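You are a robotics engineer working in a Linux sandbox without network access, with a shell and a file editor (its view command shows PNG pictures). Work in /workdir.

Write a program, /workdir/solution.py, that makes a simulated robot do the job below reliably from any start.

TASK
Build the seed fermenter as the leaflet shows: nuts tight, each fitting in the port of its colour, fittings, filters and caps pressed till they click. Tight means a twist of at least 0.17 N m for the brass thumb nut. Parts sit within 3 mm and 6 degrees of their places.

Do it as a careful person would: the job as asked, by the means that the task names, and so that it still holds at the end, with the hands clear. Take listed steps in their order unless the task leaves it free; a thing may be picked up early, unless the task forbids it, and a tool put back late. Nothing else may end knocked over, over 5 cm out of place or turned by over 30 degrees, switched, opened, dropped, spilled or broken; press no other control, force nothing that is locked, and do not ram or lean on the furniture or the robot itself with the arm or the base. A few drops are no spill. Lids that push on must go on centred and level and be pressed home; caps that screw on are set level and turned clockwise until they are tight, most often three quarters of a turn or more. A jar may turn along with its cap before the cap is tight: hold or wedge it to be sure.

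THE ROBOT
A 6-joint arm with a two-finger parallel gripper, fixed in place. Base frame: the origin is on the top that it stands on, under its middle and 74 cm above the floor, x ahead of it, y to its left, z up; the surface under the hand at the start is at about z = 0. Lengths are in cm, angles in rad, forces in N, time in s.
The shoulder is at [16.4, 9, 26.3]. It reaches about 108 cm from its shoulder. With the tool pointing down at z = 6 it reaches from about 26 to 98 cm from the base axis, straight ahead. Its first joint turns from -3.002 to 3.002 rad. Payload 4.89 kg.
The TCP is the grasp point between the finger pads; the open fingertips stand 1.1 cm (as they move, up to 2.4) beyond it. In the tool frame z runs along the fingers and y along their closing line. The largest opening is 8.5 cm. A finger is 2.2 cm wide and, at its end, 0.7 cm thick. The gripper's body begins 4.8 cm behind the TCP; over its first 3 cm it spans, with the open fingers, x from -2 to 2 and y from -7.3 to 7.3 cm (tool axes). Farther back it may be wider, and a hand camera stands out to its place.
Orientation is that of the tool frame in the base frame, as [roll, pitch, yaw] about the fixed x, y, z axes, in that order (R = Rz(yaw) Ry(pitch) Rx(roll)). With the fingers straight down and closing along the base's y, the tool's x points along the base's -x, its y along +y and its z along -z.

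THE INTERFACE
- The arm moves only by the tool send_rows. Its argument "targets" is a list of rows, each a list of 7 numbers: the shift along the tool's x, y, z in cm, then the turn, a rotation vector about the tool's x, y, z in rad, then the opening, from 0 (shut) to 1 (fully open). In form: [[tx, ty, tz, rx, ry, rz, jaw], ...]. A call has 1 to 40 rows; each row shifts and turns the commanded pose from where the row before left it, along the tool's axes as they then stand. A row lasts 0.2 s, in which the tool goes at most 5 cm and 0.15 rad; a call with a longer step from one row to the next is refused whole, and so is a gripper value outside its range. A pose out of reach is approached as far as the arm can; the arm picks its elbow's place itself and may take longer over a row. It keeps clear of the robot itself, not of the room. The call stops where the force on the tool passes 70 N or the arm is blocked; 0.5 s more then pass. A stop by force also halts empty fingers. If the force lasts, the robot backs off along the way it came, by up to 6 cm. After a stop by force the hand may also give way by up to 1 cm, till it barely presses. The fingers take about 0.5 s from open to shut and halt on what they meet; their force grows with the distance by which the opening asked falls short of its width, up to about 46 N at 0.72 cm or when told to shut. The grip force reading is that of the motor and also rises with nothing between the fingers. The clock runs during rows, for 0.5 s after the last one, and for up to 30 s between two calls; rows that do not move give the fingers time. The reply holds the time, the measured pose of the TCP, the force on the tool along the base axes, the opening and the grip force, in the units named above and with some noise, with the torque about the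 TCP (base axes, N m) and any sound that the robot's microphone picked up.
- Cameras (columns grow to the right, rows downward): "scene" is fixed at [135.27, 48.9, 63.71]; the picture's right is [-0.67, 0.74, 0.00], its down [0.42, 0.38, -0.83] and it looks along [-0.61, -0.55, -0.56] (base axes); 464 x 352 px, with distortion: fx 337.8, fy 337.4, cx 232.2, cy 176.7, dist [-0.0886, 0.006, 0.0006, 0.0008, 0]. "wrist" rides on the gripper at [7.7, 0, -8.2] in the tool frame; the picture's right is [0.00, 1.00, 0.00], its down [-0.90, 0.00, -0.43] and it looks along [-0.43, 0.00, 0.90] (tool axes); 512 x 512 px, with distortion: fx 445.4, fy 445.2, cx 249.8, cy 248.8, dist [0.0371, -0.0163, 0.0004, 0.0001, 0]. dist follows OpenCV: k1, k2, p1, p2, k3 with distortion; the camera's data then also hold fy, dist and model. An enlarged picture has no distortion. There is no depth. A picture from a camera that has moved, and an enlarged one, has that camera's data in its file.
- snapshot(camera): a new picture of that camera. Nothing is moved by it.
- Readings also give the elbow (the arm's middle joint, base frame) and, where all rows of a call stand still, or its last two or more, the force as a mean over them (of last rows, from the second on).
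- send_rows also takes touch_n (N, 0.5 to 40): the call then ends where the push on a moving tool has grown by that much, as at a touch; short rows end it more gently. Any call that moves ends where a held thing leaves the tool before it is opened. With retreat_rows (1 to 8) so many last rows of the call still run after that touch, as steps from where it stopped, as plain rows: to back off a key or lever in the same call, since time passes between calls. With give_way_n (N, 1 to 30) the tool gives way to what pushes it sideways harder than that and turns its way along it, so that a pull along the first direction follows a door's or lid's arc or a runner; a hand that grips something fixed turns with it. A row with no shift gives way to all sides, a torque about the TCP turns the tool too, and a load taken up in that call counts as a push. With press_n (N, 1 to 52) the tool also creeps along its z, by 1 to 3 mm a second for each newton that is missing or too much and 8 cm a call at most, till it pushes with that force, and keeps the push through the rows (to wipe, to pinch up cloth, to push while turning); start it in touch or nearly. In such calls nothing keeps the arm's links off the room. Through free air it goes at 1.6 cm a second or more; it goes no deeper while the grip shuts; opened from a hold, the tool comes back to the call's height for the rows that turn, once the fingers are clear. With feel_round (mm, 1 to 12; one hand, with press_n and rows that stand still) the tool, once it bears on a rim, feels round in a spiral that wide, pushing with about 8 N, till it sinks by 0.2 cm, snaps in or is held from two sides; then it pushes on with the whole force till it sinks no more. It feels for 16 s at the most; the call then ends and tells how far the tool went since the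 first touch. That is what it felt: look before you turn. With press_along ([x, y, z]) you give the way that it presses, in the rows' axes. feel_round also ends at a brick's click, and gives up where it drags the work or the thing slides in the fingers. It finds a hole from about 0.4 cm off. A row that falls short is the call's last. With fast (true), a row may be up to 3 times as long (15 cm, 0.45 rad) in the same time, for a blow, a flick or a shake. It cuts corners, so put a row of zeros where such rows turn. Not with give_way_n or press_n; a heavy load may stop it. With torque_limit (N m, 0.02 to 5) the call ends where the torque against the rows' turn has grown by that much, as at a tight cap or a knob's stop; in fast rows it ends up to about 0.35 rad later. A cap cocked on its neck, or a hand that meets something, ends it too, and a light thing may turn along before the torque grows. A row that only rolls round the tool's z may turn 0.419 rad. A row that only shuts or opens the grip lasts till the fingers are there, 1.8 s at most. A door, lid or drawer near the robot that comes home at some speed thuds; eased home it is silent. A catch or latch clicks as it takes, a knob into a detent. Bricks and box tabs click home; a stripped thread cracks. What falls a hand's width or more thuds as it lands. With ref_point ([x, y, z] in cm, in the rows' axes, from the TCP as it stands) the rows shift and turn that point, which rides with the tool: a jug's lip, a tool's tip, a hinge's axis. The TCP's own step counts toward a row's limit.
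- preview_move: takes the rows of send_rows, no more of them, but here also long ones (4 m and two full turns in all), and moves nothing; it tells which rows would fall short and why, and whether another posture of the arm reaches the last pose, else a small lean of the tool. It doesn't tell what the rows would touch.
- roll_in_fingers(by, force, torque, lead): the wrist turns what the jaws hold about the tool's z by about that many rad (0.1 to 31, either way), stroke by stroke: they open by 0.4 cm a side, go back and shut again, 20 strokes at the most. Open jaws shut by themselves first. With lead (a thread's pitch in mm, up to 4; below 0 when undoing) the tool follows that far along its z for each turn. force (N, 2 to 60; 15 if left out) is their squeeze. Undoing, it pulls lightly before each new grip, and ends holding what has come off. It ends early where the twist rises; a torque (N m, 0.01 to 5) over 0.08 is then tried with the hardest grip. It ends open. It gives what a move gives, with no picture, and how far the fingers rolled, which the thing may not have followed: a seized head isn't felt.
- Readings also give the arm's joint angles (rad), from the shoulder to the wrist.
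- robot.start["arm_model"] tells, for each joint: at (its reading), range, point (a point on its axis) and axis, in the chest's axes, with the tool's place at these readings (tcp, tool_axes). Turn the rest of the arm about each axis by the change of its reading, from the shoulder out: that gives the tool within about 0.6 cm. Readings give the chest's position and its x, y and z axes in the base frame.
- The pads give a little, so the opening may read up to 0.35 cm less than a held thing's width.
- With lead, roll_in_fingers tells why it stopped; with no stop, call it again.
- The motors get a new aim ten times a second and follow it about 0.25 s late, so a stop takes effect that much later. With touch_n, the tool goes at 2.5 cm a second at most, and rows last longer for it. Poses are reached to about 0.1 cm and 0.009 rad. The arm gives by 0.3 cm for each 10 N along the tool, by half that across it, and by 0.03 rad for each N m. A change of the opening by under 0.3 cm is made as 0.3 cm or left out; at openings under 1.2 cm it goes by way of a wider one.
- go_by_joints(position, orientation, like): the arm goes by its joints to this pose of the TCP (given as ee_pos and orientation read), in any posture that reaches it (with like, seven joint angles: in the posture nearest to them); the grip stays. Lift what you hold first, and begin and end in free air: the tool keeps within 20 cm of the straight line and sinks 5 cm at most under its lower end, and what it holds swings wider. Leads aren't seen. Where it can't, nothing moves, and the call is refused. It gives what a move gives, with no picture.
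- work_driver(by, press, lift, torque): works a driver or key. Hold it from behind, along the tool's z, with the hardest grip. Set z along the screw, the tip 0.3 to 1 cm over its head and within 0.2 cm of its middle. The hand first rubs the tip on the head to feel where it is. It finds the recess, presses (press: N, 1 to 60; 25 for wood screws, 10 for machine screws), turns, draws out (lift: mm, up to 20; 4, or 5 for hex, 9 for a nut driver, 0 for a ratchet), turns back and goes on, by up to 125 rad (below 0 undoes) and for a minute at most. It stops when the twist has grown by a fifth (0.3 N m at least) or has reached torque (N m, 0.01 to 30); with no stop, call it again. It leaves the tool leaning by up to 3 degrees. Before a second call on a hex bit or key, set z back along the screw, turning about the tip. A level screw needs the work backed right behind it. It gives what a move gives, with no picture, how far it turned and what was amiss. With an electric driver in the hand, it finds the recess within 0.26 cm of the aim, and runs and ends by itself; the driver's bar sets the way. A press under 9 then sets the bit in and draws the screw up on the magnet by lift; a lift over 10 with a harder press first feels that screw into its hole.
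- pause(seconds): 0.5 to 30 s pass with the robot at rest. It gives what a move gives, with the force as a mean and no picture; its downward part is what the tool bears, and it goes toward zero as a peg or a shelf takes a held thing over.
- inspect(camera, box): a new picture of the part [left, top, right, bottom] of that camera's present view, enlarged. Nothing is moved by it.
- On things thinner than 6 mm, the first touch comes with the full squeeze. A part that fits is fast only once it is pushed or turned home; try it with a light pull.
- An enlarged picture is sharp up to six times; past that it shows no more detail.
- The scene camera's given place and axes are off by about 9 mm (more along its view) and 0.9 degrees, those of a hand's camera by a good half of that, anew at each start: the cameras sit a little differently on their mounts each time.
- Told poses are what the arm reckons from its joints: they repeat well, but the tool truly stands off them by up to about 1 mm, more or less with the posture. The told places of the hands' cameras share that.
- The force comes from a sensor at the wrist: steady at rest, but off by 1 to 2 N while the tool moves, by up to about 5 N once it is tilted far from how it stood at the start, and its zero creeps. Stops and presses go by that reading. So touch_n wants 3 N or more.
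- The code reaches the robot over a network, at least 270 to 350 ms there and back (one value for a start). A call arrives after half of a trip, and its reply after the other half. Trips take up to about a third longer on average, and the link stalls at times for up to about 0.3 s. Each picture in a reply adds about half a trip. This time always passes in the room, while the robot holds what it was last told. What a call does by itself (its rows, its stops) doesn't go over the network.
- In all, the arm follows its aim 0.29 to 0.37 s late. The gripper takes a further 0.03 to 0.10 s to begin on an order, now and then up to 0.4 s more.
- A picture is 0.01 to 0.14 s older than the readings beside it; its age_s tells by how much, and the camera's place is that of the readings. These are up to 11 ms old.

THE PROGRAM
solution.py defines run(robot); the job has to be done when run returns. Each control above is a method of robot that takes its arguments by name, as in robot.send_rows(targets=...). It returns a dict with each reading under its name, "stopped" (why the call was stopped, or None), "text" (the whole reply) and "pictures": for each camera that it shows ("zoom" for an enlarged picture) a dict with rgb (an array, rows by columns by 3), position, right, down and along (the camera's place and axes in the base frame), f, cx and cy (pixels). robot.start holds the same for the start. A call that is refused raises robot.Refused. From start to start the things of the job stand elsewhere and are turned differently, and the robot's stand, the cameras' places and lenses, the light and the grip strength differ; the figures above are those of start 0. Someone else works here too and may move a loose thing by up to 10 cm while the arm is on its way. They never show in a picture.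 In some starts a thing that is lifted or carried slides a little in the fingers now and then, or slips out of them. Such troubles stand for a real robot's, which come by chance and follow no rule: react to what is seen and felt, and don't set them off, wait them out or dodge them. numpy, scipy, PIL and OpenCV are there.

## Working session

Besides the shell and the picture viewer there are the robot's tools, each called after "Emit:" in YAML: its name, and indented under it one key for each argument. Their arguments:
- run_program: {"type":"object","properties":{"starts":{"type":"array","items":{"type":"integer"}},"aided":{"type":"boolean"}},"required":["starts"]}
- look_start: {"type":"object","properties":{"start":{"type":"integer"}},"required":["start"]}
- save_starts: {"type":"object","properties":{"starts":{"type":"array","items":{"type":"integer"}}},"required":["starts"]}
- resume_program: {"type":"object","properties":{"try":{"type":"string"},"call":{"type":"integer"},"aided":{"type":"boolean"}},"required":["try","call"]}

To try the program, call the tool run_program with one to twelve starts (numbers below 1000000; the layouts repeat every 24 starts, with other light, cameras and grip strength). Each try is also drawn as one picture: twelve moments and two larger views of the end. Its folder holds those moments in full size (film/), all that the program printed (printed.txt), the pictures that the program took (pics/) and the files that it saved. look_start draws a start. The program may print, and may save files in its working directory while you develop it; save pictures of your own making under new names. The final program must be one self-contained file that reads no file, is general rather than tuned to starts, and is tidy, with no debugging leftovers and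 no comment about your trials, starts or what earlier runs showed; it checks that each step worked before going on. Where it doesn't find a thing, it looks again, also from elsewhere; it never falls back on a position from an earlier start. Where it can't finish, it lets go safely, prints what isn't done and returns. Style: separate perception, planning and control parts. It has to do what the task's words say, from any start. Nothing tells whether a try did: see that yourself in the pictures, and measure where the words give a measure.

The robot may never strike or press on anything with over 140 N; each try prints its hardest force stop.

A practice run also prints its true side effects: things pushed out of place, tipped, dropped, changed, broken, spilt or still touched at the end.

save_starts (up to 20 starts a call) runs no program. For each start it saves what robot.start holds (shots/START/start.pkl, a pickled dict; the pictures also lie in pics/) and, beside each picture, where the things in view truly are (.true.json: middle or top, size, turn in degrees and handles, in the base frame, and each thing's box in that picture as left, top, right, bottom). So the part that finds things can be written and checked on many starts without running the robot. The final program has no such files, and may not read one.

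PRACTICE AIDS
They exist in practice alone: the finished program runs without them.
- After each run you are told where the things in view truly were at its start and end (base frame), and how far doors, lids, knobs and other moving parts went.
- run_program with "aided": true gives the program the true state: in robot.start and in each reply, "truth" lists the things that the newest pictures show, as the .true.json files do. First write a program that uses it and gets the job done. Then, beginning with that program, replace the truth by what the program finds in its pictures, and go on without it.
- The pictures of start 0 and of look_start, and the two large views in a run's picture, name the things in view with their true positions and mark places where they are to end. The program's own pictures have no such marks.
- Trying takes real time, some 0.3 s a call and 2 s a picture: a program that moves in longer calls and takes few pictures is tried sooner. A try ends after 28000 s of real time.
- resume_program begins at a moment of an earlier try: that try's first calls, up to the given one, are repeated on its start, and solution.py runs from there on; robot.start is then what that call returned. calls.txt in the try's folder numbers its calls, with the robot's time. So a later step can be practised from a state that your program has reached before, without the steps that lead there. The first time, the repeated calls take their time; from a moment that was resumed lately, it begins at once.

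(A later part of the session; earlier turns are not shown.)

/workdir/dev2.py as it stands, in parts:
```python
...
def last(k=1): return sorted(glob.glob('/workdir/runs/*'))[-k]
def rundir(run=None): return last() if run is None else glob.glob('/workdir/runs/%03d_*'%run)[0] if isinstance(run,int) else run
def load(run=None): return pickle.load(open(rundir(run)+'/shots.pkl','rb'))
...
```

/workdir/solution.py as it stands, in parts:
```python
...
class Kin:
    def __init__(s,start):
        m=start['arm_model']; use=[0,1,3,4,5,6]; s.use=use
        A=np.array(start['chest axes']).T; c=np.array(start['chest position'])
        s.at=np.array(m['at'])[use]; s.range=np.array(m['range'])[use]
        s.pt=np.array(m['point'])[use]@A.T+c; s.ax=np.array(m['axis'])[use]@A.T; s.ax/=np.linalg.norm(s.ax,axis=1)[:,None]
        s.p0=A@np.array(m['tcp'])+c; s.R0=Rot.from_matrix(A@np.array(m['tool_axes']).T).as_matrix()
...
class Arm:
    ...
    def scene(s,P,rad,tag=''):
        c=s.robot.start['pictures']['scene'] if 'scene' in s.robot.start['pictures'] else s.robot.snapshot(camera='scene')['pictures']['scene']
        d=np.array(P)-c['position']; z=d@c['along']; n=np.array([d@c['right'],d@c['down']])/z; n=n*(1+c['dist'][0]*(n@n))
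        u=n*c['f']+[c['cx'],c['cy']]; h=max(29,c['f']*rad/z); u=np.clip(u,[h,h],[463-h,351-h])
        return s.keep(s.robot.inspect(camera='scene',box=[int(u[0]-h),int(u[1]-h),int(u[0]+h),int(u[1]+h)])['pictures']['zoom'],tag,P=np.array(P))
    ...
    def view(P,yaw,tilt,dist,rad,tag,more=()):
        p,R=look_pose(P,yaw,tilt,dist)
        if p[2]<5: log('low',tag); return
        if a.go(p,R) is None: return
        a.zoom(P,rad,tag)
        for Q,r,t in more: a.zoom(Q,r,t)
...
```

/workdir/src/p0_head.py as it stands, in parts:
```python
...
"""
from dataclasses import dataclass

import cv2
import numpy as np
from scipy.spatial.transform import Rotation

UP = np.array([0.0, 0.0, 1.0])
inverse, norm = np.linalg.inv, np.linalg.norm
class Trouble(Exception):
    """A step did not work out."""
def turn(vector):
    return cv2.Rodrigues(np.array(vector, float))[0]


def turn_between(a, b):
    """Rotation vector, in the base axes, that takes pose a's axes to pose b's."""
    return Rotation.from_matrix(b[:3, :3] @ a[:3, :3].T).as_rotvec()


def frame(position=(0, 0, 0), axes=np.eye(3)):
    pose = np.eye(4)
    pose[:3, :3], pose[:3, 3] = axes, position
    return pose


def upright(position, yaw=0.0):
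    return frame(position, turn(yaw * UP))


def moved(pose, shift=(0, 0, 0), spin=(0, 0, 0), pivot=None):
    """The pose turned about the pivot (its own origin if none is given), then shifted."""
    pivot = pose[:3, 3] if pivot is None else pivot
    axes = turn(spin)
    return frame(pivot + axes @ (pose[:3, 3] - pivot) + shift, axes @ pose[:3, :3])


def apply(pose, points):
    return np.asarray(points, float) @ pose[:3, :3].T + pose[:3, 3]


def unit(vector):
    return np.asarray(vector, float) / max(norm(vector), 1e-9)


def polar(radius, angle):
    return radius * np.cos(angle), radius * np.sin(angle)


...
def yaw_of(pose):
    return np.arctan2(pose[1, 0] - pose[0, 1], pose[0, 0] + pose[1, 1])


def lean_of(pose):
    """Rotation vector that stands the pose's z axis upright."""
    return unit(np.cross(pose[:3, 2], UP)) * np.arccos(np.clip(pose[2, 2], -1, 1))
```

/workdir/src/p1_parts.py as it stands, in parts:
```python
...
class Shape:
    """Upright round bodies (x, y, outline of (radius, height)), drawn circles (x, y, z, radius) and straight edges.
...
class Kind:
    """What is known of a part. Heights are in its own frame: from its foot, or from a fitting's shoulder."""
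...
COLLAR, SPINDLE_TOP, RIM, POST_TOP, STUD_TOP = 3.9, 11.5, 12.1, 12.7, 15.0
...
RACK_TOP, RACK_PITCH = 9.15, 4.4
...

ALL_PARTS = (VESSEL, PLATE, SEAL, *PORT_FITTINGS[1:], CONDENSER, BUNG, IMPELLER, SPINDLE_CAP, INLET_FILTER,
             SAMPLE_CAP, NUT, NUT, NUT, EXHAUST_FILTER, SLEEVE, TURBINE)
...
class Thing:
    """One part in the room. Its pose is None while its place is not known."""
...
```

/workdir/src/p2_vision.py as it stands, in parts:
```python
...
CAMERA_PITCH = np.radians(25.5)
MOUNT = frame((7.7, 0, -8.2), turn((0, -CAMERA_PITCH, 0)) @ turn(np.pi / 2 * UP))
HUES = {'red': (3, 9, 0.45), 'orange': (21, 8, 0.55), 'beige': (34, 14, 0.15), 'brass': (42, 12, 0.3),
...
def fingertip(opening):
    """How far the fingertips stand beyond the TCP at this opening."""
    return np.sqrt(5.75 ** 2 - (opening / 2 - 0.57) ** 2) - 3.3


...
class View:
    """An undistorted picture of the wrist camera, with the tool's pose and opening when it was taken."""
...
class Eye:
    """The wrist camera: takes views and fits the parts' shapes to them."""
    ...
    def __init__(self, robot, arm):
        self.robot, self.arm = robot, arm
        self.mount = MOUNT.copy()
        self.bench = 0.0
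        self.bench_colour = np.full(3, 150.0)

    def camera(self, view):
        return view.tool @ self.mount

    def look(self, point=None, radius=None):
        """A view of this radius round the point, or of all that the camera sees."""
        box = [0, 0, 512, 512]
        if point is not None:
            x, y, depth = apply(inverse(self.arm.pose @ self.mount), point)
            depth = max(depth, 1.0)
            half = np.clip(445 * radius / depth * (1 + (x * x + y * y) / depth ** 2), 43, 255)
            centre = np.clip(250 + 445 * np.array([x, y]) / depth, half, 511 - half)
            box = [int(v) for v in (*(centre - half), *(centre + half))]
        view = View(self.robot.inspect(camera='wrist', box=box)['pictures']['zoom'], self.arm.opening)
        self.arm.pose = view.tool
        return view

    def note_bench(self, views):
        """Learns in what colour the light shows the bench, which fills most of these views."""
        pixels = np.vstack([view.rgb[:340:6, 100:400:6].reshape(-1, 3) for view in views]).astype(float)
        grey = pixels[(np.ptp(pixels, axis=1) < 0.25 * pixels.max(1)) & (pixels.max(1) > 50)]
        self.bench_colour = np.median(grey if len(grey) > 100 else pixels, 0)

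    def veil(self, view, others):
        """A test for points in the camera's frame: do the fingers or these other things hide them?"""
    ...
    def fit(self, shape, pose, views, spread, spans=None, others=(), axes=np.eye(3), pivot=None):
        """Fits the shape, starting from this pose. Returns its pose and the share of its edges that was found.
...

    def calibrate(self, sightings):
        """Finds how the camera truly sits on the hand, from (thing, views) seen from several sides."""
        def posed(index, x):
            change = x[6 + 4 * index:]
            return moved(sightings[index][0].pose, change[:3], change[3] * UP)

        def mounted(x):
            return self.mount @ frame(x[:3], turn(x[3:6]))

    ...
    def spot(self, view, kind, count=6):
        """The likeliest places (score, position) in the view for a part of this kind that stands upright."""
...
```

```bash
cd /workdir
python3 - <<'E'
import re
s=open('/workdir/src/p2_vision.py').read()
s=s.replace("MOUNT = frame((7.7, 0, -8.2)","MOUNT = frame((7.69, 0, -8.16)")
s=s.replace("""        self.mount = MOUNT.copy()
        self.bench = 0.0
""","""        lens = robot.start['pictures']['wrist']
        self.focal, self.centre, self.size = lens['f'], np.array([lens['cx'], lens['cy']]), len(lens['rgb'])
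        self.mount = MOUNT.copy()
        self.bench = 0.0
""")
s=s.replace("""        box = [0, 0, 512, 512]
""","""        box = [0, 0, self.size, self.size]
""")
s=s.replace("""            half = np.clip(445 * radius / depth * (1 + (x * x + y * y) / depth ** 2), 43, 255)
            centre = np.clip(250 + 445 * np.array([x, y]) / depth, half, 511 - half)
""","""            half = self.focal * radius / depth * (1 + (x * x + y * y) / depth ** 2)
            half = np.clip(half, self.size / 12, self.size / 2 - 1)
            centre = np.clip(self.centre + self.focal * np.array([x, y]) / depth, half, self.size - 1 - half)
""")
s=s.replace("        self.arm.pose = view.tool\n","        self.arm.correct(view.tool)\n")
open('/workdir/src/p2_vision.py','w').write(s)
s=open('/workdir/src/p1_parts.py').read()
s=s.replace("""ALL_PARTS = (""","""RACK = Kind(
    'rack', Shape([], screens=[(x, 0, [(1.4, RACK_TOP - 1), (1.4, RACK_TOP - 0.05)]) for x in np.arange(-14, 15, 2.0)]),
    'black', (0, 0, 0), (),
    tuple((x, 0, 0, r, 0, top) for x in np.arange(-14, 15, 2.0) for r, top in ((2.4, RACK_TOP), (4.0, 1.0))))

ALL_PARTS = (""")
open('/workdir/src/p1_parts.py','w').write(s)
E
cat > src/p3_plan.py <<'E'
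# ------------------------------------------------------------------------------------------------
# Planning
# ------------------------------------------------------------------------------------------------

UPPER_ARM, FOREARM, SIDESTEP, WRIST, HAND = 42.5, 39.2, 13.4, 10.0, 24.2
DOWNWARD = np.diag([-1.0, 1.0, -1.0])
PLAY = 0.6
LEAST_ROOM = 0.15


def heading(yaw, tilt=0.0):
    """The axes of a tool that points down, turned by yaw and then tilted toward its camera's side."""
    return turn(yaw * UP) @ turn((0, tilt, 0)) @ DOWNWARD


def beads(a, b, radius, count):
    """Balls (x, y, z, radius) in a row."""
    return np.c_[np.linspace(a, b, count), np.full(count, radius)]


def hand_balls(opening):
    """Balls that fill the finger pads, and balls that fill the rest of the hand, in the tool frame."""
    half, tip = opening / 2, fingertip(opening)
    pads, rest = [], [beads((0, 0, -10.6), (0, 0, -HAND - 3), 4.6, 8), beads((8.2, 0, -9.2), (4, 0, -12.5), 3.2, 3)]
    for side in (1, -1):
        pads += [beads((x, side * (half + 0.38), tip - 0.36), (x, side * (half + 0.38), tip - 3.5), 0.42, 7)
                 for x in (-0.78, -0.26, 0.26, 0.78)]
        knuckle = 5.6 + 0.07 * opening
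        for x in (-0.8, 0.8):
            links = [(x, side * (half + 0.7), tip - 3.2), (x, side * (half + 2.5), tip - 5.1), (x, side * knuckle, -6.6)]
            rest += [beads(links[0], links[1], 0.7, 4), beads(links[1], links[2], 0.8, 6),
                     beads(links[2], (x, side * 3, -8.6), 1.2, 3),
                     beads((1.5 * x, side * (half + 0.8), tip - 4.5), (1.5 * x, side * 1.3, -7.8), 0.8, 6)]
    return np.vstack(pads), np.vstack(rest)


def skin(kind):
    """Points, as balls of no size, all over a part."""
    return np.array([(x + outer * np.cos(angle), y + outer * np.sin(angle), z, 0)
                     for x, y, _, outer, bottom, top in kind.bulk
                     for z in np.linspace(bottom, top, int((top - bottom) / 1.5) + 2)
                     for angle in np.linspace(0, 2 * np.pi, int(4 * outer) + 3, endpoint=False)])


def carried(pose, balls):
    return np.c_[apply(pose, balls[:, :3]), balls[:, 3]]


class Linkage:
    """The arm's kinematics, with its elbow up and its wrist as at the start."""

    def __init__(self, start):
        model = start['arm_model']
        self.base = np.add(start['chest position'], model['point'][0])
        self.limits = np.delete(model['range'], 2, 0) + [0.08, -0.08]
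        self.limits[2, 0] = 0.28

    def chain(self, joints):
        """The tool's pose at these joint angles, and balls that fill the forearm and the wrist."""
        ahead, left = np.r_[polar(1, joints[0]), 0], np.r_[polar(1, joints[0] + np.pi / 2), 0]
        pitch = joints[1] + joints[2] - joints[3]
        upper, fore, up, out = (np.sin(angle) * ahead + np.cos(angle) * UP
                                for angle in (joints[1], joints[1] + joints[2], pitch, pitch + np.pi / 2))
        elbow = self.base + UPPER_ARM * upper
        wrist = elbow + FOREARM * fore
        corner = wrist + SIDESTEP * left
        z = np.cos(joints[4]) * left - np.sin(joints[4]) * up
        x = -np.cos(joints[5]) * out - np.sin(joints[5]) * np.cross(z, out)
        balls = np.vstack([beads(elbow, wrist, 5.0, 14), beads(wrist - 3 * left, corner, 5.0, 6),
                           beads(corner - 3 * out, corner + WRIST * out, 5.0, 5),
                           beads(elbow, elbow + 14 * left, 7.0, 3)])
        return frame(corner + WRIST * out + HAND * z, np.c_[x, np.cross(z, x), z]), balls

    def solve(self, pose, strict=True):
        """The joint angles for this pose; None if it is out of reach, unless the nearest ones will do."""
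        x, z = pose[:3, 0], pose[:3, 2]
        centre = pose[:3, 3] - HAND * z - self.base
        swing = np.arctan2(centre[1], centre[0]) - np.arcsin(min(SIDESTEP / np.hypot(*centre[:2]), 1))
        ahead, left = np.r_[polar(1, swing), 0], np.r_[polar(1, swing + np.pi / 2), 0]
        out = unit(np.cross(z, left))
        far, high = (centre - WRIST * out) @ ahead, (centre - WRIST * out)[2]
        bend = np.arccos(np.clip((far ** 2 + high ** 2 - UPPER_ARM ** 2 - FOREARM ** 2) / (2 * UPPER_ARM * FOREARM), -1, 1))
        lean = np.arctan2(far, high) - np.arctan2(FOREARM * np.sin(bend), UPPER_ARM + FOREARM * np.cos(bend))
        joints = np.array([swing, lean, bend, lean + bend - np.arctan2(-out[2], out @ ahead), np.arccos(z @ left),
                           np.arctan2(-x @ np.cross(z, out), -x @ out)])
        within = (joints >= self.limits[:, 0]).all() and (joints <= self.limits[:, 1]).all()
        return joints if within or not strict else None


class Planner:
    """Chooses poses and paths that are in reach and clear of the things and of the furniture."""

    def __init__(self, linkage, things):
        self.linkage, self.things = linkage, things
        self.hands, self.skins = {}, {}

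    def gap_to_things(self, balls, ignore=()):
        gap = np.inf
        for thing in self.things:
            if thing.pose is not None and thing not in ignore:
                local = (balls[:, :3] - thing.pose[:3, 3]) @ thing.pose[:3, :3]
                near = norm(local, axis=1) - balls[:, 3] < thing.kind.radius + thing.kind.top - thing.kind.bottom + 4
                if near.any():
                    x, y, inner, outer, bottom, top = np.array(thing.kind.bulk).T[:, :, None]
                    px, py, pz = local[near].T
                    far = np.hypot(px - x, py - y)
                    across, along = np.maximum(inner - far, far - outer), np.maximum(bottom - pz, pz - top)
                    gaps = np.hypot(np.maximum(across, 0), np.maximum(along, 0)) + np.minimum(np.maximum(across, along), 0)
                    gap = min(gap, (gaps - balls[near, 3]).min())
        return gap

    @staticmethod
    def gap_to_furniture(balls):
        """The bench lies under the work; the pegboard and the leaflet's sloping stand are to the right of it."""
        x, y, z, radius = balls.T
        leaflet = np.max([68 - x, 0.87 * (y + 19 + 0.55 * z), z - 30], 0)
        return (np.min([z, y + 43, leaflet], 0) - radius).min()

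    def room(self, joints, opening, ignore=(), load=None):
        """The least gap between the arm, with its load (thing, pose in the tool frame), and all else."""
        opening = round(opening, 1)
        if opening not in self.hands:
            self.hands[opening] = hand_balls(opening)
        pose, arm = self.linkage.chain(joints)
        pads, rest = (carried(pose, balls) for balls in self.hands[opening])
        balls = np.vstack([arm, rest])
        if load:
            thing, held = load
            if thing.kind not in self.skins:
                self.skins[thing.kind] = skin(thing.kind)
            balls, ignore = np.vstack([balls, carried(pose @ held, self.skins[thing.kind])]), (thing, *ignore)
        return min(self.gap_to_things(np.vstack([balls, pads]), ignore), self.gap_to_furniture(balls),
                   (pads[:, 2] - pads[:, 3]).min() + 0.6)

    def room_over(self, pose, heights, opening, ignore=()):
        """The least gap with the tool at these heights over the pose; negative where one is out of reach."""
        solutions = [self.linkage.solve(moved(pose, height * UP)) for height in heights]
        if any(joints is None for joints in solutions) or np.ptp([joints[5] for joints in solutions]) > 1:
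            return -1.0
        return min(self.room(joints, opening, ignore) for joints in solutions)

    def raised(self, pose, height):
        """Joint angles with the tool at least this high, drawn in toward the base as far as that needs."""
        inward = unit((self.linkage.base - pose[:3, 3]) * [1, 1, 0])
        own = self.linkage.solve(pose, strict=False)
        for drawn in np.arange(0, 20, 1.0):
            joints = self.linkage.solve(moved(pose, max(height - pose[2, 3], 0) * UP + drawn * inward), strict=False)
            if joints[2] >= min(self.linkage.limits[2, 0], own[2]):
                break
        joints[5] = own[5]
        return joints

    def route(self, start, goal, opening, load=None):
        """Poses that lead from the start to the goal, over the top of whatever is between them."""
        first, last = self.linkage.solve(start, strict=False), self.linkage.solve(goal)
        if last is None:
            raise Trouble('a pose is out of reach')
        needed = min(1.5, 0.8 * self.room(first, opening, load=load), 0.8 * self.room(last, opening, load=load))
        height = min(start[2, 3], goal[2, 3])
        if norm((goal - start)[:2, 3]) > 14:
            tops = [apply(thing.pose, thing.kind.top * UP)[2] for thing in self.things
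                    if thing.pose is not None and not (load and thing is load[0])]
            hanging = apply(load[1], load[0].kind.bottom * UP)[2] if load else 0
            height = max(tops + [STUD_TOP]) + max(hanging, 2.4) + 2.5
        for height in height + np.arange(0, 30, 3):
            corners = [first, self.raised(start, height), self.raised(goal, height), last]
            path = [joints for a, b in zip(corners, corners[1:])
                    for joints in np.linspace(a, b, int(np.ceil((abs(b - a) * [35, 35, 25, 15, 15, 8]).sum())) + 1)[1:]]
            if all(self.room(joints, opening, load=load) >= needed - 0.05 for joints in path):
                return [self.linkage.chain(joints)[0] for joints in path] + [goal]
        raise Trouble('there is no clear way')

    def viewpoint(self, point, distance, yaw, slant, opening, load=None):
        """A clear pose from which the camera looks at the point, with about this yaw and slant from the vertical."""
        for yaw_change in sorted(np.radians(np.arange(-180, 180, 20)), key=abs):
            for slant_change in (0, -0.2, -0.4, 0.2):
                axes = heading(yaw + yaw_change, CAMERA_PITCH - slant - slant_change)
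                pose = frame(point - axes @ apply(MOUNT, (0, 0, distance)), axes)
                joints = self.linkage.solve(pose)
                if joints is not None and self.room(joints, opening, load=load) > 2:
                    return pose
        raise Trouble('there is no place to look from')

    @staticmethod
    def grasp(kind, yaw, tilt):
        """The tool's pose in a part's frame, holding it with this yaw and tilt."""
        axes = heading(yaw, tilt)
        tips = turn(yaw * UP) @ (-1.1 * np.sin(tilt), kind.wall, kind.grip + 1.1 * abs(np.sin(tilt)))
        return frame(tips - fingertip(kind.width) * axes[:, 2], axes)

    @staticmethod
    def best(options):
        """Of (cost, test, choice), the choice that best joins a low cost with much room, which the test gives."""
        chosen, lowest = None, np.inf
        for cost, test, choice in sorted(options, key=lambda option: option[0]):
            if cost >= lowest:
                break
            room = test()
            cost += 4 * max(0.9 - room, 0)
            if room >= LEAST_ROOM and cost < lowest:
                chosen, lowest = choice, cost
        return chosen
E
cat > src/p4_control.py <<'E'
# ------------------------------------------------------------------------------------------------
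# Control
# ------------------------------------------------------------------------------------------------

FULL_OPENING = 8.5
GIVE = 0.03


class Arm:
    """Moves the tool, and keeps its pose in the frame in which the wrist camera's place is told."""

    def __init__(self, robot):
        self.robot = robot
        self.offset = np.zeros(3)
        self.reply = self.pose = self.opening = None
        self.note(robot.start)
        self.jaw = min(self.opening / FULL_OPENING, 1.0)
        self.offset = View(robot.start['pictures']['wrist'], self.opening).tool[:3, 3] - self.pose[:3, 3]
        self.note(robot.start)

    def note(self, reply):
        self.reply, self.opening = reply, reply['opening']
        self.pose = frame(reply['ee_pos'] + self.offset, Rotation.from_euler('xyz', reply['orientation']).as_matrix())
        return reply

    def correct(self, pose):
        """Takes over the finer reading of the pose that comes with a picture."""
        self.offset += 0.1 * (pose - self.pose)[:3, 3]
        self.pose = pose

    def send(self, rows, **options):
        """Returns why the rows were stopped, or None."""
        for first in range(0, len(rows), 40):
            targets = [[*map(float, row), self.jaw] for row in rows[first:first + 40]]
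            stopped = self.note(self.robot.send_rows(targets=targets, **options))['stopped']
            if stopped:
                return stopped
        return None

    def follow(self, poses, stride=4.5, **options):
        """Goes straight from one of the poses to the next, by rows of this length at most."""
        rows, here = [], self.pose
        for pose in poses:
            shift, spin = (pose - here)[:3, 3], turn_between(here, pose)
            count = int(max(norm(shift) / stride, norm(spin) / 0.145)) + 1
            for _ in range(count):
                rows.append(np.r_[shift @ here[:3, :3], spin @ here[:3, :3]] / count)
                here = moved(here, shift / count, spin / count)
        return self.send(rows, **options)

    def settle(self, pose, rise=0.8):
        """Comes down on the pose with a slight turn, which leaves the least error sideways and in tilt."""
        return self.follow([moved(pose, rise * UP, 0.04 * UP), pose])

    def shift(self, step, stride=4.5, **options):
        return self.follow([moved(self.pose, step)], stride, **options)

    def grip(self, opening):
        self.jaw = float(np.clip(opening / FULL_OPENING, 0, 1))
        return self.send(np.zeros((2, 6)))

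    def force(self):
        """The force on the tool at rest."""
        self.send(np.zeros((2, 6)))
        return np.array(self.reply['mean force'])
E
```

```text
(no output)
```

```bash
cd /workdir && cat > src/p5_job.py <<'E'
# ------------------------------------------------------------------------------------------------
# The job
# ------------------------------------------------------------------------------------------------

STATIONS = [((95, -1), 3.14, 0.2), ((70, 0), 0.0, 0.1), ((45, -8), 0.0, 0.1), ((45, 8), -1.57, 0.1),
            ((48, -16), -1.57, 0.2), ((80, 10), -1.57, 0.1), ((104, 8), 0.0, 0.4), ((104, -10), 0.0, 0.4),
            ((72, -12), -1.57, 0.3), ((32, 0), 3.14, 0.2), ((60, 6), 1.57, 0.2)]
CALIBRATION_VIEWS = [(PLATE, 24, 2.7, 0.1), (PLATE, 34, 1.5, 0.3), (PLATE, 24, 0.0, 0.5), (PLATE, 36, 0.0, 0.1),
                     (PLATE, 24, -1.5, 0.4), (PLATE, 32, -2.7, 0.1),
                     (VESSEL, 32, -2.1, 0.44), (VESSEL, 36, 0.0, 0.44), (VESSEL, 32, 2.1, 0.44)]
APPROACH, HOVER = 5.0, 3.0
GOOD_FIT = 0.35


@dataclass
class Seat:
    """Where a part belongs: a pose in its holder's frame, and how far above that the two first meet."""
    holder: Thing
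    local: np.ndarray
    entry: float

    @property
    def pose(self):
        return self.holder.pose @ self.local


class Workshop:
    """Keeps track of where the things are, and takes the hand to them."""

    def __init__(self, robot):
        self.arm = Arm(robot)
        self.eye = Eye(robot, self.arm)
        self.things = [Thing(kind) for kind in (*ALL_PARTS, RACK)]
        self.planner = Planner(Linkage(robot.start), self.things)
        self.load = None

    def thing(self, kind):
        return next(thing for thing in self.things if thing.kind is kind)

    def near(self, thing, reach=12):
        """The other things that may hide this one."""
        return [other for other in self.things if other is not thing and other.pose is not None
                and norm((other.pose - thing.pose)[:2, 3]) < reach + other.kind.radius]

    def travel(self, goal):
        """Goes to the pose by a clear way."""
        for _ in range(3):
            path = self.planner.route(self.arm.pose, goal, self.arm.opening, self.load)
            stopped = self.arm.follow(path)
            if stopped:
                raise Trouble(f'the arm was stopped on its way: {stopped}')
            if norm((self.arm.pose - goal)[:3, 3]) < 0.5 and norm(turn_between(self.arm.pose, goal)) < 0.03:
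                return
        raise Trouble('the arm does not get there')

    def face(self, point, distance, yaw, slant):
        self.travel(self.planner.viewpoint(point, distance, yaw, slant, self.arm.opening, self.load))

    def look_at(self, thing, margin=0.8):
        kind = thing.kind
        return self.eye.look(thing.middle, np.hypot(kind.radius, (kind.top - max(kind.bottom, 0)) / 3) + margin)

    def colour_share(self, thing, view):
        return self.eye.colour_share(view, thing.pose, thing.kind.patch, thing.kind.colour, self.near(thing))

    def identify(self, kind, position):
        """Looks closely at the place. Returns a thing of this kind as it best fits there, and how well it does."""
        thing = Thing(kind, upright(position))
        view, others = self.look_at(thing, 1.0 + 0.25 * kind.radius), self.near(thing)
        span = 0.6 + 0.3 * kind.radius
        fits = [self.eye.fit(kind.shape, upright(position, yaw), [view], (3, 3, 0.3, 0, 0, 0.3 * bool(kind.period)),
                             (span, span, 0, 0, 0, 0.2), others) for yaw in np.arange(0, kind.period + 0.01, 0.35)]
        thing.pose, quality = max(fits, key=lambda fit: fit[1])
        return thing, quality * min(self.colour_share(thing, view) / 0.6, 1)

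    def is_taken(self, kind, position):
        return any(other.pose is not None and other.kind is not RACK and not other.mounted | (other.kind.rest != kind.rest)
                   and norm(other.pose[:2, 3] - position[:2]) < 0.8 * other.kind.radius + 0.5 * kind.radius
                   or other.pose is not None and other.kind in (VESSEL, PLATE)
                   and norm(other.pose[:2, 3] - position[:2]) < 6 for other in self.things)

    def rack_slots(self):
        """Notes where the rack stands, from the fittings in it, and returns the places where more may hang."""
        hanging = np.array([thing.pose[:3, 3] for thing in self.things
                            if thing.kind.rest and thing.pose is not None and not thing.mounted])
        if len(hanging) < 2:
            return []
        along = unit(np.linalg.svd(hanging[:, :2] - hanging[:, :2].mean(0))[2][0])
        steps = (hanging[:, :2] - hanging[0, :2]) @ along
        middle = hanging[0] + np.r_[along, 0] * (steps.min() + steps.max()) / 2
        if len(hanging) == len(PORT_FITTINGS) + 1:
            self.thing(RACK).pose = upright(middle * [1, 1, 0], np.arctan2(along[1], along[0]))
        slots = [hanging[0] + np.r_[along, 0] * step * RACK_PITCH for step in range(-6, 7)]
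        return sorted(slots, key=lambda slot: norm(slot - middle))[:len(PORT_FITTINGS) + 3]

    def survey(self, wanted):
        """Looks over the bench, from one place after another, till the wanted things are found."""
        for thing in wanted:
            thing.pose = None
        for (x, y), yaw, slant in STATIONS:
            self.face(np.array([x, y, 0.0]), 46, yaw, slant)
            view = self.eye.look()
            self.eye.note_bench(view)
            for thing in wanted:
                if thing.pose is None:
                    self.search_view(view, thing)
            if all(thing.pose is not None for thing in wanted):
                self.rack_slots()
                return
        raise Trouble('not found: ' + ', '.join(thing.kind.name for thing in wanted if thing.pose is None))

    def search_view(self, view, thing):
        kind = thing.kind
        places = [place for _, place in self.eye.spot(view, kind, 12)]
        if kind.rest:
            places = self.rack_slots() + places
        places = [place for place in places if not self.is_taken(kind, place) and self.eye.sees(view, place, kind.radius)]
        for place in places[:3]:
            found, quality = self.identify(kind, place)
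            if quality > GOOD_FIT + 0.1 and not self.is_taken(kind, found.pose[:3, 3]):
                thing.pose = found.pose
                return

    def calibrate(self):
        """Finds the two large parts, and from them how the camera sits on the hand and where the bench is."""
        plate, vessel = self.thing(PLATE), self.thing(VESSEL)
        self.survey([vessel, plate])
        views = {PLATE: [], VESSEL: []}
        for kind, distance, yaw, slant in CALIBRATION_VIEWS:
            self.face(self.thing(kind).middle, distance, yaw, slant)
            views[kind].append(self.look_at(self.thing(kind), 1.5))
        (plate.pose, vessel.pose), quality = self.eye.calibrate([(plate, views[PLATE]), (vessel, views[VESSEL])])
        if quality < GOOD_FIT:
            raise Trouble('the camera could not be calibrated')
        self.eye.bench = (plate.pose[2, 3] + vessel.pose[2, 3]) / 2
        return self.read_ports(views[PLATE])

    def read_ports(self, views):
        """The port of each fitting, by the colours round the ports."""
        plate = self.thing(PLATE)
        shares = [[sum(self.eye.colour_share(view, plate.pose @ frame((x, y, 0)), (0.8, 1.17, PLATE_THICKNESS), kind.colour)
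                       for view in views) for x, y in PORTS] for kind in PORT_FITTINGS]
        return {PORT_FITTINGS[row]: PORTS[column] for row, column in zip(*linear_sum_assignment(shares, maximize=True))}

    def remeasure(self, thing, views, span=0.0, height=0.1):
        """Fits a standing thing anew. False if the views don't show it there."""
        kind = thing.kind
        pose, quality = self.eye.fit(kind.shape, thing.pose, views, (2, 2, height, 0, 0, 0.2 * bool(kind.period)),
                                     (span, span, 0, 0, 0, 0.1) if span else None, self.near(thing))
        if quality < GOOD_FIT:
            return False
        change = pose @ inverse(thing.pose)
        for other in self.things:
            if other is thing or thing.mounted and other.mounted:
                other.pose = change @ other.pose
        return True

    def measure_load(self):
        """Fits the held thing, which may have slid in the fingers."""
        thing, held = self.load
        kind = thing.kind
        thing.pose = self.arm.pose @ held
        view = self.eye.look(apply(thing.pose, (kind.bottom + kind.top) / 2 * UP),
                             np.hypot(kind.radius, (kind.top - kind.bottom) / 3) + 0.6)
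        axes, pivot = view.tool[:3, :3], apply(view.tool, (0, 0, 1.5))
        spread = (0.1, 0.03, 0.1, 0.003, 0.03, 0.02 * bool(kind.period))
        pose, quality = self.eye.fit(kind.shape, view.tool @ held, [view], spread, None, (), axes, pivot)
        if quality < GOOD_FIT + 0.15:
            spread = (1, 0.05, 1, 0.005, 0.3, 0.05 * bool(kind.period))
            other = self.eye.fit(kind.shape, view.tool @ held, [view], spread, (0.6, 0, 0.6, 0, 0.2, 0), (), axes, pivot)
            pose, quality = max((pose, quality), other, key=lambda fit: fit[1])
        if quality < GOOD_FIT - 0.1:
            raise Trouble(f'the {kind.name} is not seen in the hand')
        thing.pose, self.load = pose, (thing, inverse(view.tool) @ pose)


class Builder:
    """Puts the parts in their places, in the leaflet's order."""

    def __init__(self, robot):
        self.robot = robot
        self.shop = Workshop(robot)
        self.arm, self.eye, self.planner = self.shop.arm, self.shop.eye, self.shop.planner
        self.ports = None

    def steps(self):
        """The leaflet: (part, its seat, what makes it fast)."""
        thing = self.shop.thing
        vessel, plate = thing(VESSEL), thing(PLATE)

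        def on(holder, height, entry, x=0.0, y=0.0):
            return Seat(holder, frame((x, y, height)), entry)

        steps = [(thing(kind), on(vessel, height, SPINDLE_TOP - height), self.slide_down)
                 for kind, height in ((TURBINE, COLLAR), (SLEEVE, COLLAR + 2.4), (IMPELLER, COLLAR + 4.4))]
        steps += [(thing(SPINDLE_CAP), on(vessel, COLLAR + 6.8, 0.8), self.click_in),
                  (thing(SEAL), on(vessel, RIM - 0.6, 0.6), self.lay_down),
                  (plate, on(vessel, POST_TOP, STUD_TOP - POST_TOP), self.lay_down)]
        nuts = [other for other in self.shop.things if other.kind is NUT]
        steps += [(nut, on(plate, PLATE_THICKNESS, 1.1, *stud), self.screw_down) for nut, stud in zip(nuts, STUDS)]
        steps += [(thing(kind), on(plate, PLATE_THICKNESS, -kind.bottom, *self.ports[kind]), self.click_in)
                  for kind in PORT_FITTINGS]
        steps += [(thing(CONDENSER), on(plate, BOSS_TOP, 1.2), self.click_in)]
        steps += [(thing(kind), on(thing(holder), holder.top - 1.03, 1.03), self.click_in)
                  for kind, holder in ((SAMPLE_CAP, SAMPLE_PIPE), (INLET_FILTER, SPARGER), (EXHAUST_FILTER, CONDENSER))]
        return steps

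    def choose_grasp(self, thing, seat):
        """The tool's pose in the part's frame, and the turn of the part on its seat, that suit both ends best."""
        kind, planner, count = thing.kind, self.planner, 36
        period = round(kind.period / (2 * np.pi) * count) or 1
        lowest = 0.0 if seat.entry < 3 or kind.rest else seat.entry - 3
        ends = ((thing.pose, (0, 2.5, max(APPROACH, 1.5 - kind.bottom))),
                (seat.pose, (lowest, lowest + 1.5, seat.entry + HOVER)))

        def grasp(step, tilt):
            return planner.grasp(kind, 2 * np.pi * step / count, tilt)

        @lru_cache(None)
        def room(end, step, tilt):
            pose, heights = ends[end]
            return planner.room_over(pose @ grasp(step, tilt), heights, kind.width + 2 * PLAY, (thing,))

        options, roll = [], planner.linkage.solve(self.arm.pose, strict=False)[5]
        for tilt in np.radians([0, 5, 10, 15, 20, 25, 30, 35, 40, -5, -10, -15]):
            picks, places = ([planner.linkage.solve(pose @ grasp(step, tilt)) for step in range(count)] for pose, _ in ends)
            options += [(6 * abs(tilt) + 0.1 * abs(picks[a][5] - roll) + 0.1 * abs(places[b][5] - picks[a][5]),
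                         lambda a=a, b=b, tilt=tilt: min(room(0, a, tilt), room(1, b, tilt)), (a, b, tilt))
                        for a in range(count) if picks[a] is not None
                        for b in range(a % period, count, period) if places[b] is not None]
        choice = planner.best(options)
        if choice is None:
            raise Trouble(f'there is no way to take the {kind.name}')
        a, b, tilt = choice
        return grasp(a, tilt), 2 * np.pi * (b - a) / count

    def pick(self, thing, grasp):
        shop, arm, kind = self.shop, self.arm, thing.kind
        arm.grip(kind.width + 2 * PLAY)
        shop.travel(moved(thing.pose @ grasp, APPROACH * UP))
        views = [shop.look_at(thing, 1.2)]
        if not shop.remeasure(thing, views, 1.0):
            raise Trouble(f'the {kind.name} is no longer there')
        arm.settle(moved(thing.pose @ grasp, (kind.top - kind.grip + 0.6) * UP))
        if arm.follow([thing.pose @ grasp], 0.4, touch_n=6):
            raise Trouble(f'the fingers met something at the {kind.name}')
        views.append(shop.look_at(thing, 0.5))
        if not shop.remeasure(thing, views, height=0.3):
            raise Trouble(f'the {kind.name} is no longer there')
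        arm.grip(0)
        if abs(arm.opening - kind.width + 0.15) > 0.4:
            raise Trouble(f'the {kind.name} is not in the fingers')
        shop.load = thing, inverse(views[-1].tool) @ thing.pose
        arm.shift((1.5 - kind.bottom if kind.rest else 2.5) * UP, 1.0)
        shop.measure_load()

    def tool_over(self, seat, height):
        """The tool's pose that holds the load this high over the seat."""
        return seat.pose @ frame(height * UP) @ inverse(self.shop.load[1])

    def measure_holder(self, seat):
        shop = self.shop
        base = shop.thing(PLATE) if shop.thing(PLATE).mounted else shop.thing(VESSEL)
        mouth = apply(seat.pose, (seat.entry + shop.load[0].kind.bottom) * UP)
        views = [self.eye.look(), self.eye.look(mouth - UP, 3)]
        if not shop.remeasure(base, views[:1], 1.0) or not shop.remeasure(base, views):
            raise Trouble('the vessel is no longer there')

    def line_up(self, seat):
        """Brings the load over the seat, till the pictures show the two in line."""
        shop, arm = self.shop, self.arm
        thing = shop.load[0]
        hover = self.tool_over(seat, seat.entry + HOVER)
        shop.travel(moved(hover, hover[:3, 0] * 8) if thing.kind is PLATE else hover)
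        shop.measure_load()
        self.measure_holder(seat)
        if thing.kind is PLATE:
            arm.follow([self.tool_over(seat, seat.entry + HOVER)])
        for _ in range(4):
            arm.settle(self.tool_over(seat, seat.entry + 0.6))
            shop.measure_load()
            error = inverse(seat.pose) @ thing.pose
            if norm(apply(error, thing.kind.bottom * UP)[:2]) < 0.03 and norm(lean_of(error)) < 0.012:
                break

    def height_over(self, seat):
        return (inverse(seat.pose) @ self.arm.pose @ self.shop.load[1])[2, 3]

    def lower(self, seat, height, stride, touch):
        return self.arm.follow([self.tool_over(seat, height)], stride, touch_n=touch)

    def let_go(self, seat):
        thing, held = self.shop.load
        self.arm.grip(thing.kind.width + 0.8)
        self.shop.load, thing.pose, thing.mounted = None, seat.pose, True
        self.arm.shift((max(seat.entry, thing.kind.top) + 1.5 if not thing.kind.rest else 5) * UP, 1.5)

    def slide_down(self, seat):
        thing = self.shop.load[0]
        heights = np.arange(seat.entry - 1, -0.1, -0.2)
        clear = [self.planner.room_over(self.tool_over(seat, height), [0], thing.kind.width + 0.8, self.on_spindle()) > 0.3
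                 for height in heights]
        lowest = heights[np.argmin(clear + [False]) - 1]
        self.lower(seat, seat.entry - 0.8, 0.2, 4)
        self.lower(seat, lowest, 0.4, 4)
        self.let_go(seat)

    def on_spindle(self):
        return [self.shop.thing(kind) for kind in (TURBINE, SLEEVE, IMPELLER)]

    def lay_down(self, seat):
        self.lower(seat, -0.3, 0.15, 4)
        self.let_go(seat)

    def click_in(self, seat):
        if seat.entry > 3:
            self.lower(seat, seat.entry - 1, 0.2, 4)
            self.lower(seat, 1.5, 0.4, 5)
        self.lower(seat, -0.3, 0.15, 4)
        self.arm.send(np.zeros((15, 6)), press_n=45)
        self.arm.shift(-self.arm.force() * -GIVE)
        self.let_go(seat)

    def screw_down(self, seat):
        self.lower(seat, 0, 0.15, 4)
        self.let_go(seat)

    def fit_part(self, thing, seat, make_fast):
        grasp, spin = self.choose_grasp(thing, seat)
        seat = Seat(seat.holder, seat.local @ upright((0, 0, 0), spin), seat.entry)
        self.pick(thing, grasp)
        self.line_up(seat)
        make_fast(seat)

    def prepare(self):
        self.arm.grip(FULL_OPENING)
        self.ports = self.shop.calibrate()
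        self.shop.thing(VESSEL).mounted = True
        self.shop.survey([thing for thing in self.shop.things if thing.pose is None and thing.kind is not RACK])

    def build(self):
        if self.ports is None:
            self.prepare()
        for thing, seat, make_fast in self.steps():
            if not thing.mounted:
                self.fit_part(thing, seat, make_fast)


def run(robot):
    Builder(robot).build()
E
python3 - <<'E'
s=open('/workdir/src/p0_head.py').read()
s=s.replace("from dataclasses import dataclass\n","from dataclasses import dataclass\nfrom functools import lru_cache\n").replace("from scipy.spatial","from scipy.optimize import linear_sum_assignment\nfrom scipy.spatial")
open('/workdir/src/p0_head.py','w').write(s)
s=open('/workdir/src/p2_vision.py').read()
s=s.replace('''    def note_bench(self, views):
        """Learns in what colour the light shows the bench, which fills most of these views."""
        pixels = np.vstack([view.rgb[:340:6, 100:400:6].reshape(-1, 3) for view in views]).astype(float)
''','''    def sees(self, view, point, radius):
        """Whether all within this radius of the point is in the view, clear of the fingers."""
        points = apply(inverse(self.camera(view)), point + radius * np.array([(1, 0, 0), (-1, 0, 0), (0, 1, 0), (0, -1, 0)]))
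        at = view.pixels(points)
        return (at > 0).all() and (at < view.size).all() and not self.veil(view, ())(points).any()

    def note_bench(self, view):
        """Learns in what colour the light shows the bench, which fills most of this view."""
        pixels = view.rgb[::4, ::4].reshape(-1, 3).astype(float)
''')
open('/workdir/src/p2_vision.py','w').write(s)
E
cat > src/devtail.py <<'E'


# ================= DEV ONLY =================
import pickle, time, json, os, glob, traceback
np.set_printoptions(suppress=True, linewidth=200, precision=3)
LOG = open('log.txt', 'a')
DEV = dict(calls=0, views=[], fits=[], t0=time.time(), job=None)
CFG = json.load(open('/workdir/cfg.json'))
def log(*a): print(f"[{DEV['calls']}]", *a, file=LOG, flush=True)
def p6(T): return np.r_[T[:3, 3], np.degrees(lean_of(T)[:2]), np.degrees(yaw_of(T))]
def d6(a, b): return np.r_[(b - a)[:3, 3], np.degrees(turn_between(a, b))]
def shape_name(s): return next((k.name for k in ALL_PARTS if k.shape is s), '?')
class Spy:
    def __init__(s, robot): s.robot, s.start, s.Refused = robot, robot.start, robot.Refused
    def __getattr__(s, name):
        def call(**kw):
            r = getattr(s.robot, name)(**kw); DEV['calls'] += 1
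            if name not in ('inspect', 'snapshot'):
                opts = {k: v for k, v in kw.items() if k != 'targets'}
                rows = np.array(kw.get('targets', [[0] * 7]))
                extra = [l for l in r['text'].split('\n') if l.split(':')[0] not in ('t', 'ee_pos', 'orientation', 'force', 'ft_torque', 'opening', 'grip_force', 'joint angles', 'elbow', 'chest position', 'chest axes', 'mean force') and l.strip()]
                if opts or extra or r['stopped'] or not rows[:, :6].any() or CFG.get('all'):
                    log('   ', name, len(rows), rows[:, :3].sum(0), opts, '-> z %.2f' % r['ee_pos'][2], 'F', r.get('mean force', r['force']), 'T', r['ft_torque'], 'o', r['opening'], 'g', r['grip_force'], r['stopped'] or '', extra or '')
            return r
        return call
def patch(cls, name):
    old = getattr(cls, name)
    def deco(f):
        setattr(cls, name, lambda *a, **k: f(old, *a, **k))
    return deco
@patch(Eye, 'look')
def _(old, s, *a, **k):
    v = old(s, *a, **k); v.n = DEV['calls']
    pickle.dump(dict(rgb=v.rgb, opening=v.opening, focal=v.focal, centre=v.centre, size=v.size, tool=v.tool, n=v.n, mount=s.mount, bench_colour=s.bench_colour, bench=s.bench), open('views.pkl', 'ab'))
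    return v
@patch(Eye, 'fit')
def _(old, s, shape, pose, views, spread, spans=None, others=(), *a, **k):
    P, q = old(s, shape, pose, views, spread, spans, others, *a, **k)
    pickle.dump(dict(name=shape_name(shape), start=pose, pose=P, q=q, views=[v.n for v in views], others=[(o.kind.name, o.pose) for o in others], mount=s.mount), open('fits.pkl', 'ab'))
    if not DEV.get('quiet'): log('    fit', shape_name(shape), [v.n for v in views], 'q %.2f' % q, 'd', d6(pose, P), 'at', p6(P))
    return P, q
@patch(Workshop, 'identify')
def _(old, s, kind, position, *a):
    DEV['quiet'] = True; t, q = old(s, kind, position, *a); DEV['quiet'] = False
    log('  identify', kind.name, position, '->', p6(t.pose), 'q %.2f' % q); return t, q
@patch(Eye, 'calibrate')
def _(old, s, *a):
    DEV['quiet'] = True; poses, q = old(s, *a); DEV['quiet'] = False
    log('  calibrate', d6(np.eye(4), inverse(MOUNT) @ s.mount), [p6(p) for p in poses], 'q %.2f' % q); return poses, q
@patch(Builder, 'choose_grasp')
def _(old, s, thing, *a):
    t = time.time(); r = old(s, thing, *a); T = thing.pose @ r[0]
    log('  grasp', thing.kind.name, 'yaw %.0f tilt %.0f spin %.0f' % (np.degrees(np.arctan2(-T[0, 1], T[1, 1])), np.degrees(np.arccos(min(1, -T[2, 2]))), np.degrees(r[1])), '%.1fs' % (time.time() - t)); return r
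@patch(Trouble, '__init__')
def _(old, s, *a): old(s, *a); log('!! TROUBLE', *a)
class Halt(BaseException): pass
def checkpoint(job, tag):
    sh = job.shop
    st = dict(things=[{k: v for k, v in vars(t).items() if k != 'kind'} for t in sh.things], eye={k: v for k, v in vars(job.eye).items() if k not in ('robot', 'arm')},
              arm={k: v for k, v in vars(job.arm).items() if k not in ('robot', 'reply')}, ports={k.name: v for k, v in job.ports.items()},
              load=sh.load and (sh.things.index(sh.load[0]), sh.load[1]), start=DEV['start'], tag=tag)
    pickle.dump(st, open('ck%04d.pkl' % DEV['calls'], 'wb')); log('== CHECKPOINT', tag, 'real %.0fs' % (time.time() - DEV['t0']), 't', job.arm.reply['t'])
@patch(Builder, 'fit_part')
def _(old, s, thing, *a):
    checkpoint(s, thing.kind.name)
    if CFG.get('stop') == thing.kind.name: raise Halt()
    return old(s, thing, *a)
@patch(Builder, '__init__')
def _(old, s, robot):
    st = DEV.get('state')
    if st: now, robot.start = robot.start, st['start']
    old(s, robot); DEV['job'] = s
    if st:
        for t, d in zip(s.shop.things, st['things']): vars(t).update(d)
        vars(s.eye).update(st['eye']); s.arm.reply = now; vars(s.arm).update(st['arm'])
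        s.ports = {k: st['ports'][k.name] for k in PORT_FITTINGS}
        s.shop.load = st['load'] and (s.shop.things[st['load'][0]], st['load'][1])
_run = run
def run(robot):
    robot = Spy(robot); DEV['start'] = robot.start
    if robot.start['t'] > 0:
        run_no, call = CFG['resume']
        DEV['state'] = pickle.load(open(glob.glob('/workdir/runs/%03d_*' % run_no)[0] + '/ck%04d.pkl' % call, 'rb')); DEV['start'] = DEV['state']['start']; DEV['calls'] = call
    try:
        if CFG.get('script'):
            job = Builder(robot); exec(open('/workdir/' + CFG['script']).read(), globals(), dict(job=job, robot=robot)) if False else exec(open('/workdir/' + CFG['script']).read(), {**globals(), 'job': job, 'robot': robot})
        else: _run(robot)
    except Halt: log('halted')
    except Exception: log(traceback.format_exc()); print(traceback.format_exc()[-400:])
    log('END real %.0fs' % (time.time() - DEV['t0']))
E
cat > build.sh <<'E'
#!/bin/bash
# build.sh [final] | build.sh '{"stop":"sleeve","resume":[10,120],"script":"x.py"}'
cd /workdir
if [ "$1" = final ]; then cat src/p[0-9]*.py > solution.py; else cat src/p[0-9]*.py src/devtail.py > solution.py; echo "${1:-{\}}" > cfg.json; fi
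python3 -m py_compile solution.py && rm -rf __pycache__
E
chmod +x build.sh; for f in src/p[2-4]*.py; do python3 - <<E
s=open('$f').read().rstrip('\n')+'\n\n\n'; open('$f','w').write(s)
E
done; ./build.sh '{"stop":"turbine"}'; cat cfg.json
cat > t4.py <<'E'
from dev2 import *
class R: start=pickle.load(open('shots/0/start.pkl','rb'))
b=Builder(R); L=b.planner.linkage
q=L.solve(b.arm.pose); print(q,R.start['joint angles']); print(L.chain(q)[0]-b.arm.pose)
P={VESSEL:(72.08,-1.49,3.005),PLATE:(93.2,-9.9,3.153),TURBINE:(92.57,2.24,0),SLEEVE:(85.98,1.7,0),IMPELLER:(98.12,8.61,0),SPINDLE_CAP:(98,-.07,0),SEAL:(111,-2.34,0)}
for k,(x,y,a) in P.items(): b.shop.thing(k).pose=upright((x,y,0),a)
b.ports=dict(zip(PORT_FITTINGS,PORTS))
here=b.arm.pose
for (x,y),yaw,slant in STATIONS:
    t=time.time(); g=b.planner.viewpoint(np.array([x,y,0.]),46,yaw,slant,8.5); r=b.planner.route(here,g,8.5); here=g; print(g[:3,3],L.solve(g),len(r),round(time.time()-t,2))
for k,d,yaw,slant in CALIBRATION_VIEWS:
    t=time.time(); g=b.planner.viewpoint(b.shop.thing(k).middle,d,yaw,slant,8.5); r=b.planner.route(here,g,8.5); here=g; print(g[:3,3],L.solve(g),len(r),round(time.time()-t,2))
for th,seat,f in b.steps()[:6]:
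    t=time.time(); g,spin=b.choose_grasp(th,seat); T=th.pose@g; print(th.kind.name,T[:3,3],np.degrees([np.arctan2(-T[0,1],T[1,1]),np.arccos(-T[2,2]),spin]),L.solve(T),b.planner.room_over(T,[0],th.kind.width+1.2,(th,)),time.time()-t)
    S=seat.pose@upright((0,0,0),spin)@g
    print('   ',[round(b.planner.room_over(S,[h],th.kind.width+.8,(th,)),2) for h in np.arange(0,5,.5)])
    th.pose=seat.pose
E
python3 t4.py
```

```text
{"stop":"turbine"}
[-0.858  0.006  1.964  1.972  1.572 -0.858] [-0.859, 0.003, 0.0, 1.967, 1.97, 1.571, -0.859]
[[-0. -0.  0.  0.]
 [-0.  0. -0.  0.]
 [-0. -0. -0.  0.]
 [ 0.  0.  0.  0.]]
[91.572 -0.995 35.324] [-0.192  0.667  1.077  2.182  1.489  2.969] 105 0.05
[69.884  0.    35.49 ] [-0.187  0.549  1.046  1.256  1.634 -0.176] 48 0.02
[44.884 -8.    35.49 ] [-0.453 -0.051  1.812  1.448  1.719 -0.429] 57 0.03
[45.     8.116 35.49 ] [-0.352 -0.28   2.047  1.643  1.248  1.197] 42 0.02
[ 47.997 -12.342  35.301] [-0.706 -0.104  1.886  1.62   1.385  0.849] 29 0.01
[80.    10.116 35.49 ] [-0.156  0.592  1.049  1.585  1.23   1.404] 73 0.03
[86.884  8.    31.09 ] [-0.07   0.708  0.993  1.856  1.56  -0.069] 31 0.02
[ 86.884 -10.     31.09 ] [-0.302  0.714  0.981  1.844  1.525 -0.299] 13 0.01
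[71.994 -4.836 34.76 ] [-0.328  0.398  1.334  1.685  1.434  1.238] 38 0.02
[35.658 -0.006 35.301] [-0.598 -0.762  2.34   1.782  1.434  2.559] 89 0.04
[59.997  2.342 35.301] [-0.097  0.119  1.709  1.852  1.815 -1.67 ] 106 0.05
[91.319 -9.011 15.3  ] [-0.243  0.886  1.174  2.399  1.638 -2.954] 70 0.03
[ 92.944 -13.509  24.996] [-0.268  1.087  0.417  1.533  1.713 -1.77 ] 52 0.03
[89.82  -9.9   15.037] [-0.281  0.957  0.929  1.938  1.556 -0.281] 40 0.02
[88.991 -9.9   26.906] [-0.269  1.072  0.355  1.287  1.609 -0.266] 31 0.02
[93.056 -7.874 15.307] [-0.256  1.098  0.628  1.711  1.528  1.244] 29 0.02
[ 92.041 -10.448  23.26 ] [-0.344  0.835  1.028  2.111  1.329  2.386] 42 0.02
[75.1    3.673 28.253] [-0.143  0.497  1.364  1.863  1.566  1.957] 39 0.02
[64.395 -1.49  31.872] [-0.256  0.226  1.645  1.866  1.572 -0.256] 40 0.02
[75.1   -6.653 28.253] [-0.289  0.502  1.357  1.863  1.574 -2.389] 37 0.02
turbine [92.57   2.24   4.247] [ 40.   0. 180.] [-0.129  1.169  0.779  1.949  1.571 -0.828] 2.390331911320982 0.09538125991821289
    [np.float64(-0.42), np.float64(-0.15), np.float64(0.03), np.float64(0.29), np.float64(0.49), np.float64(0.82), np.float64(0.83), np.float64(0.83), np.float64(0.83), np.float64(0.83)]
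sleeve [85.98   1.7    3.547] [ 50.   0. 180.] [-0.147  1.007  1.137  2.144  1.571 -1.02 ] 0.9174151680673042 0.10969376564025879
    [np.float64(0.35), np.float64(0.61), np.float64(0.83), np.float64(0.83), np.float64(0.83), np.float64(0.83), np.float64(0.83), np.float64(0.83), np.float64(0.86), np.float64(1.06)]
impeller [98.045  8.52   4.354] [ 50.   5. 120.] [-0.072  1.353  0.41   1.815  1.5   -0.943] 2.4366603121950883 0.08917617797851562
    [np.float64(0.82), np.float64(0.82), np.float64(0.83), np.float64(0.95), np.float64(1.23), np.float64(1.59), np.float64(2.0), np.float64(2.44), np.float64(2.9), np.float64(3.37)]
spindle cap [97.91  -0.145  2.834] [ 40.   5. 180.] [-0.166  1.338  0.484  1.879  1.504 -0.862] 0.9166603121950956 0.1929938793182373
    [np.float64(0.68), np.float64(0.9), np.float64(1.15), np.float64(1.5), np.float64(1.9), np.float64(2.33), np.float64(2.79), np.float64(3.25), np.float64(3.73), np.float64(4.21)]
seal ring [110.132  -7.165   2.834] [ 180.   40. -140.] [-0.232  1.575  0.282  2.542  1.422  2.962] 0.16085061680604174 0.1445906162261963
    [np.float64(0.65), np.float64(0.82), np.float64(1.13), np.float64(1.49), np.float64(1.87), np.float64(2.29), np.float64(2.68), np.float64(3.05), np.float64(3.44), np.float64(3.75)]
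head plate [93.2   -9.9    4.026] [30.654  0.     0.   ] [-0.266  1.21   0.7    1.91   1.571 -0.801] 2.2276498713306743 0.09058690071105957
    [np.float64(2.43), np.float64(2.9), np.float64(3.35), np.float64(3.76), np.float64(4.19), np.float64(4.41), np.float64(4.65), np.float64(4.94), np.float64(5.25), np.float64(5.59)]
```

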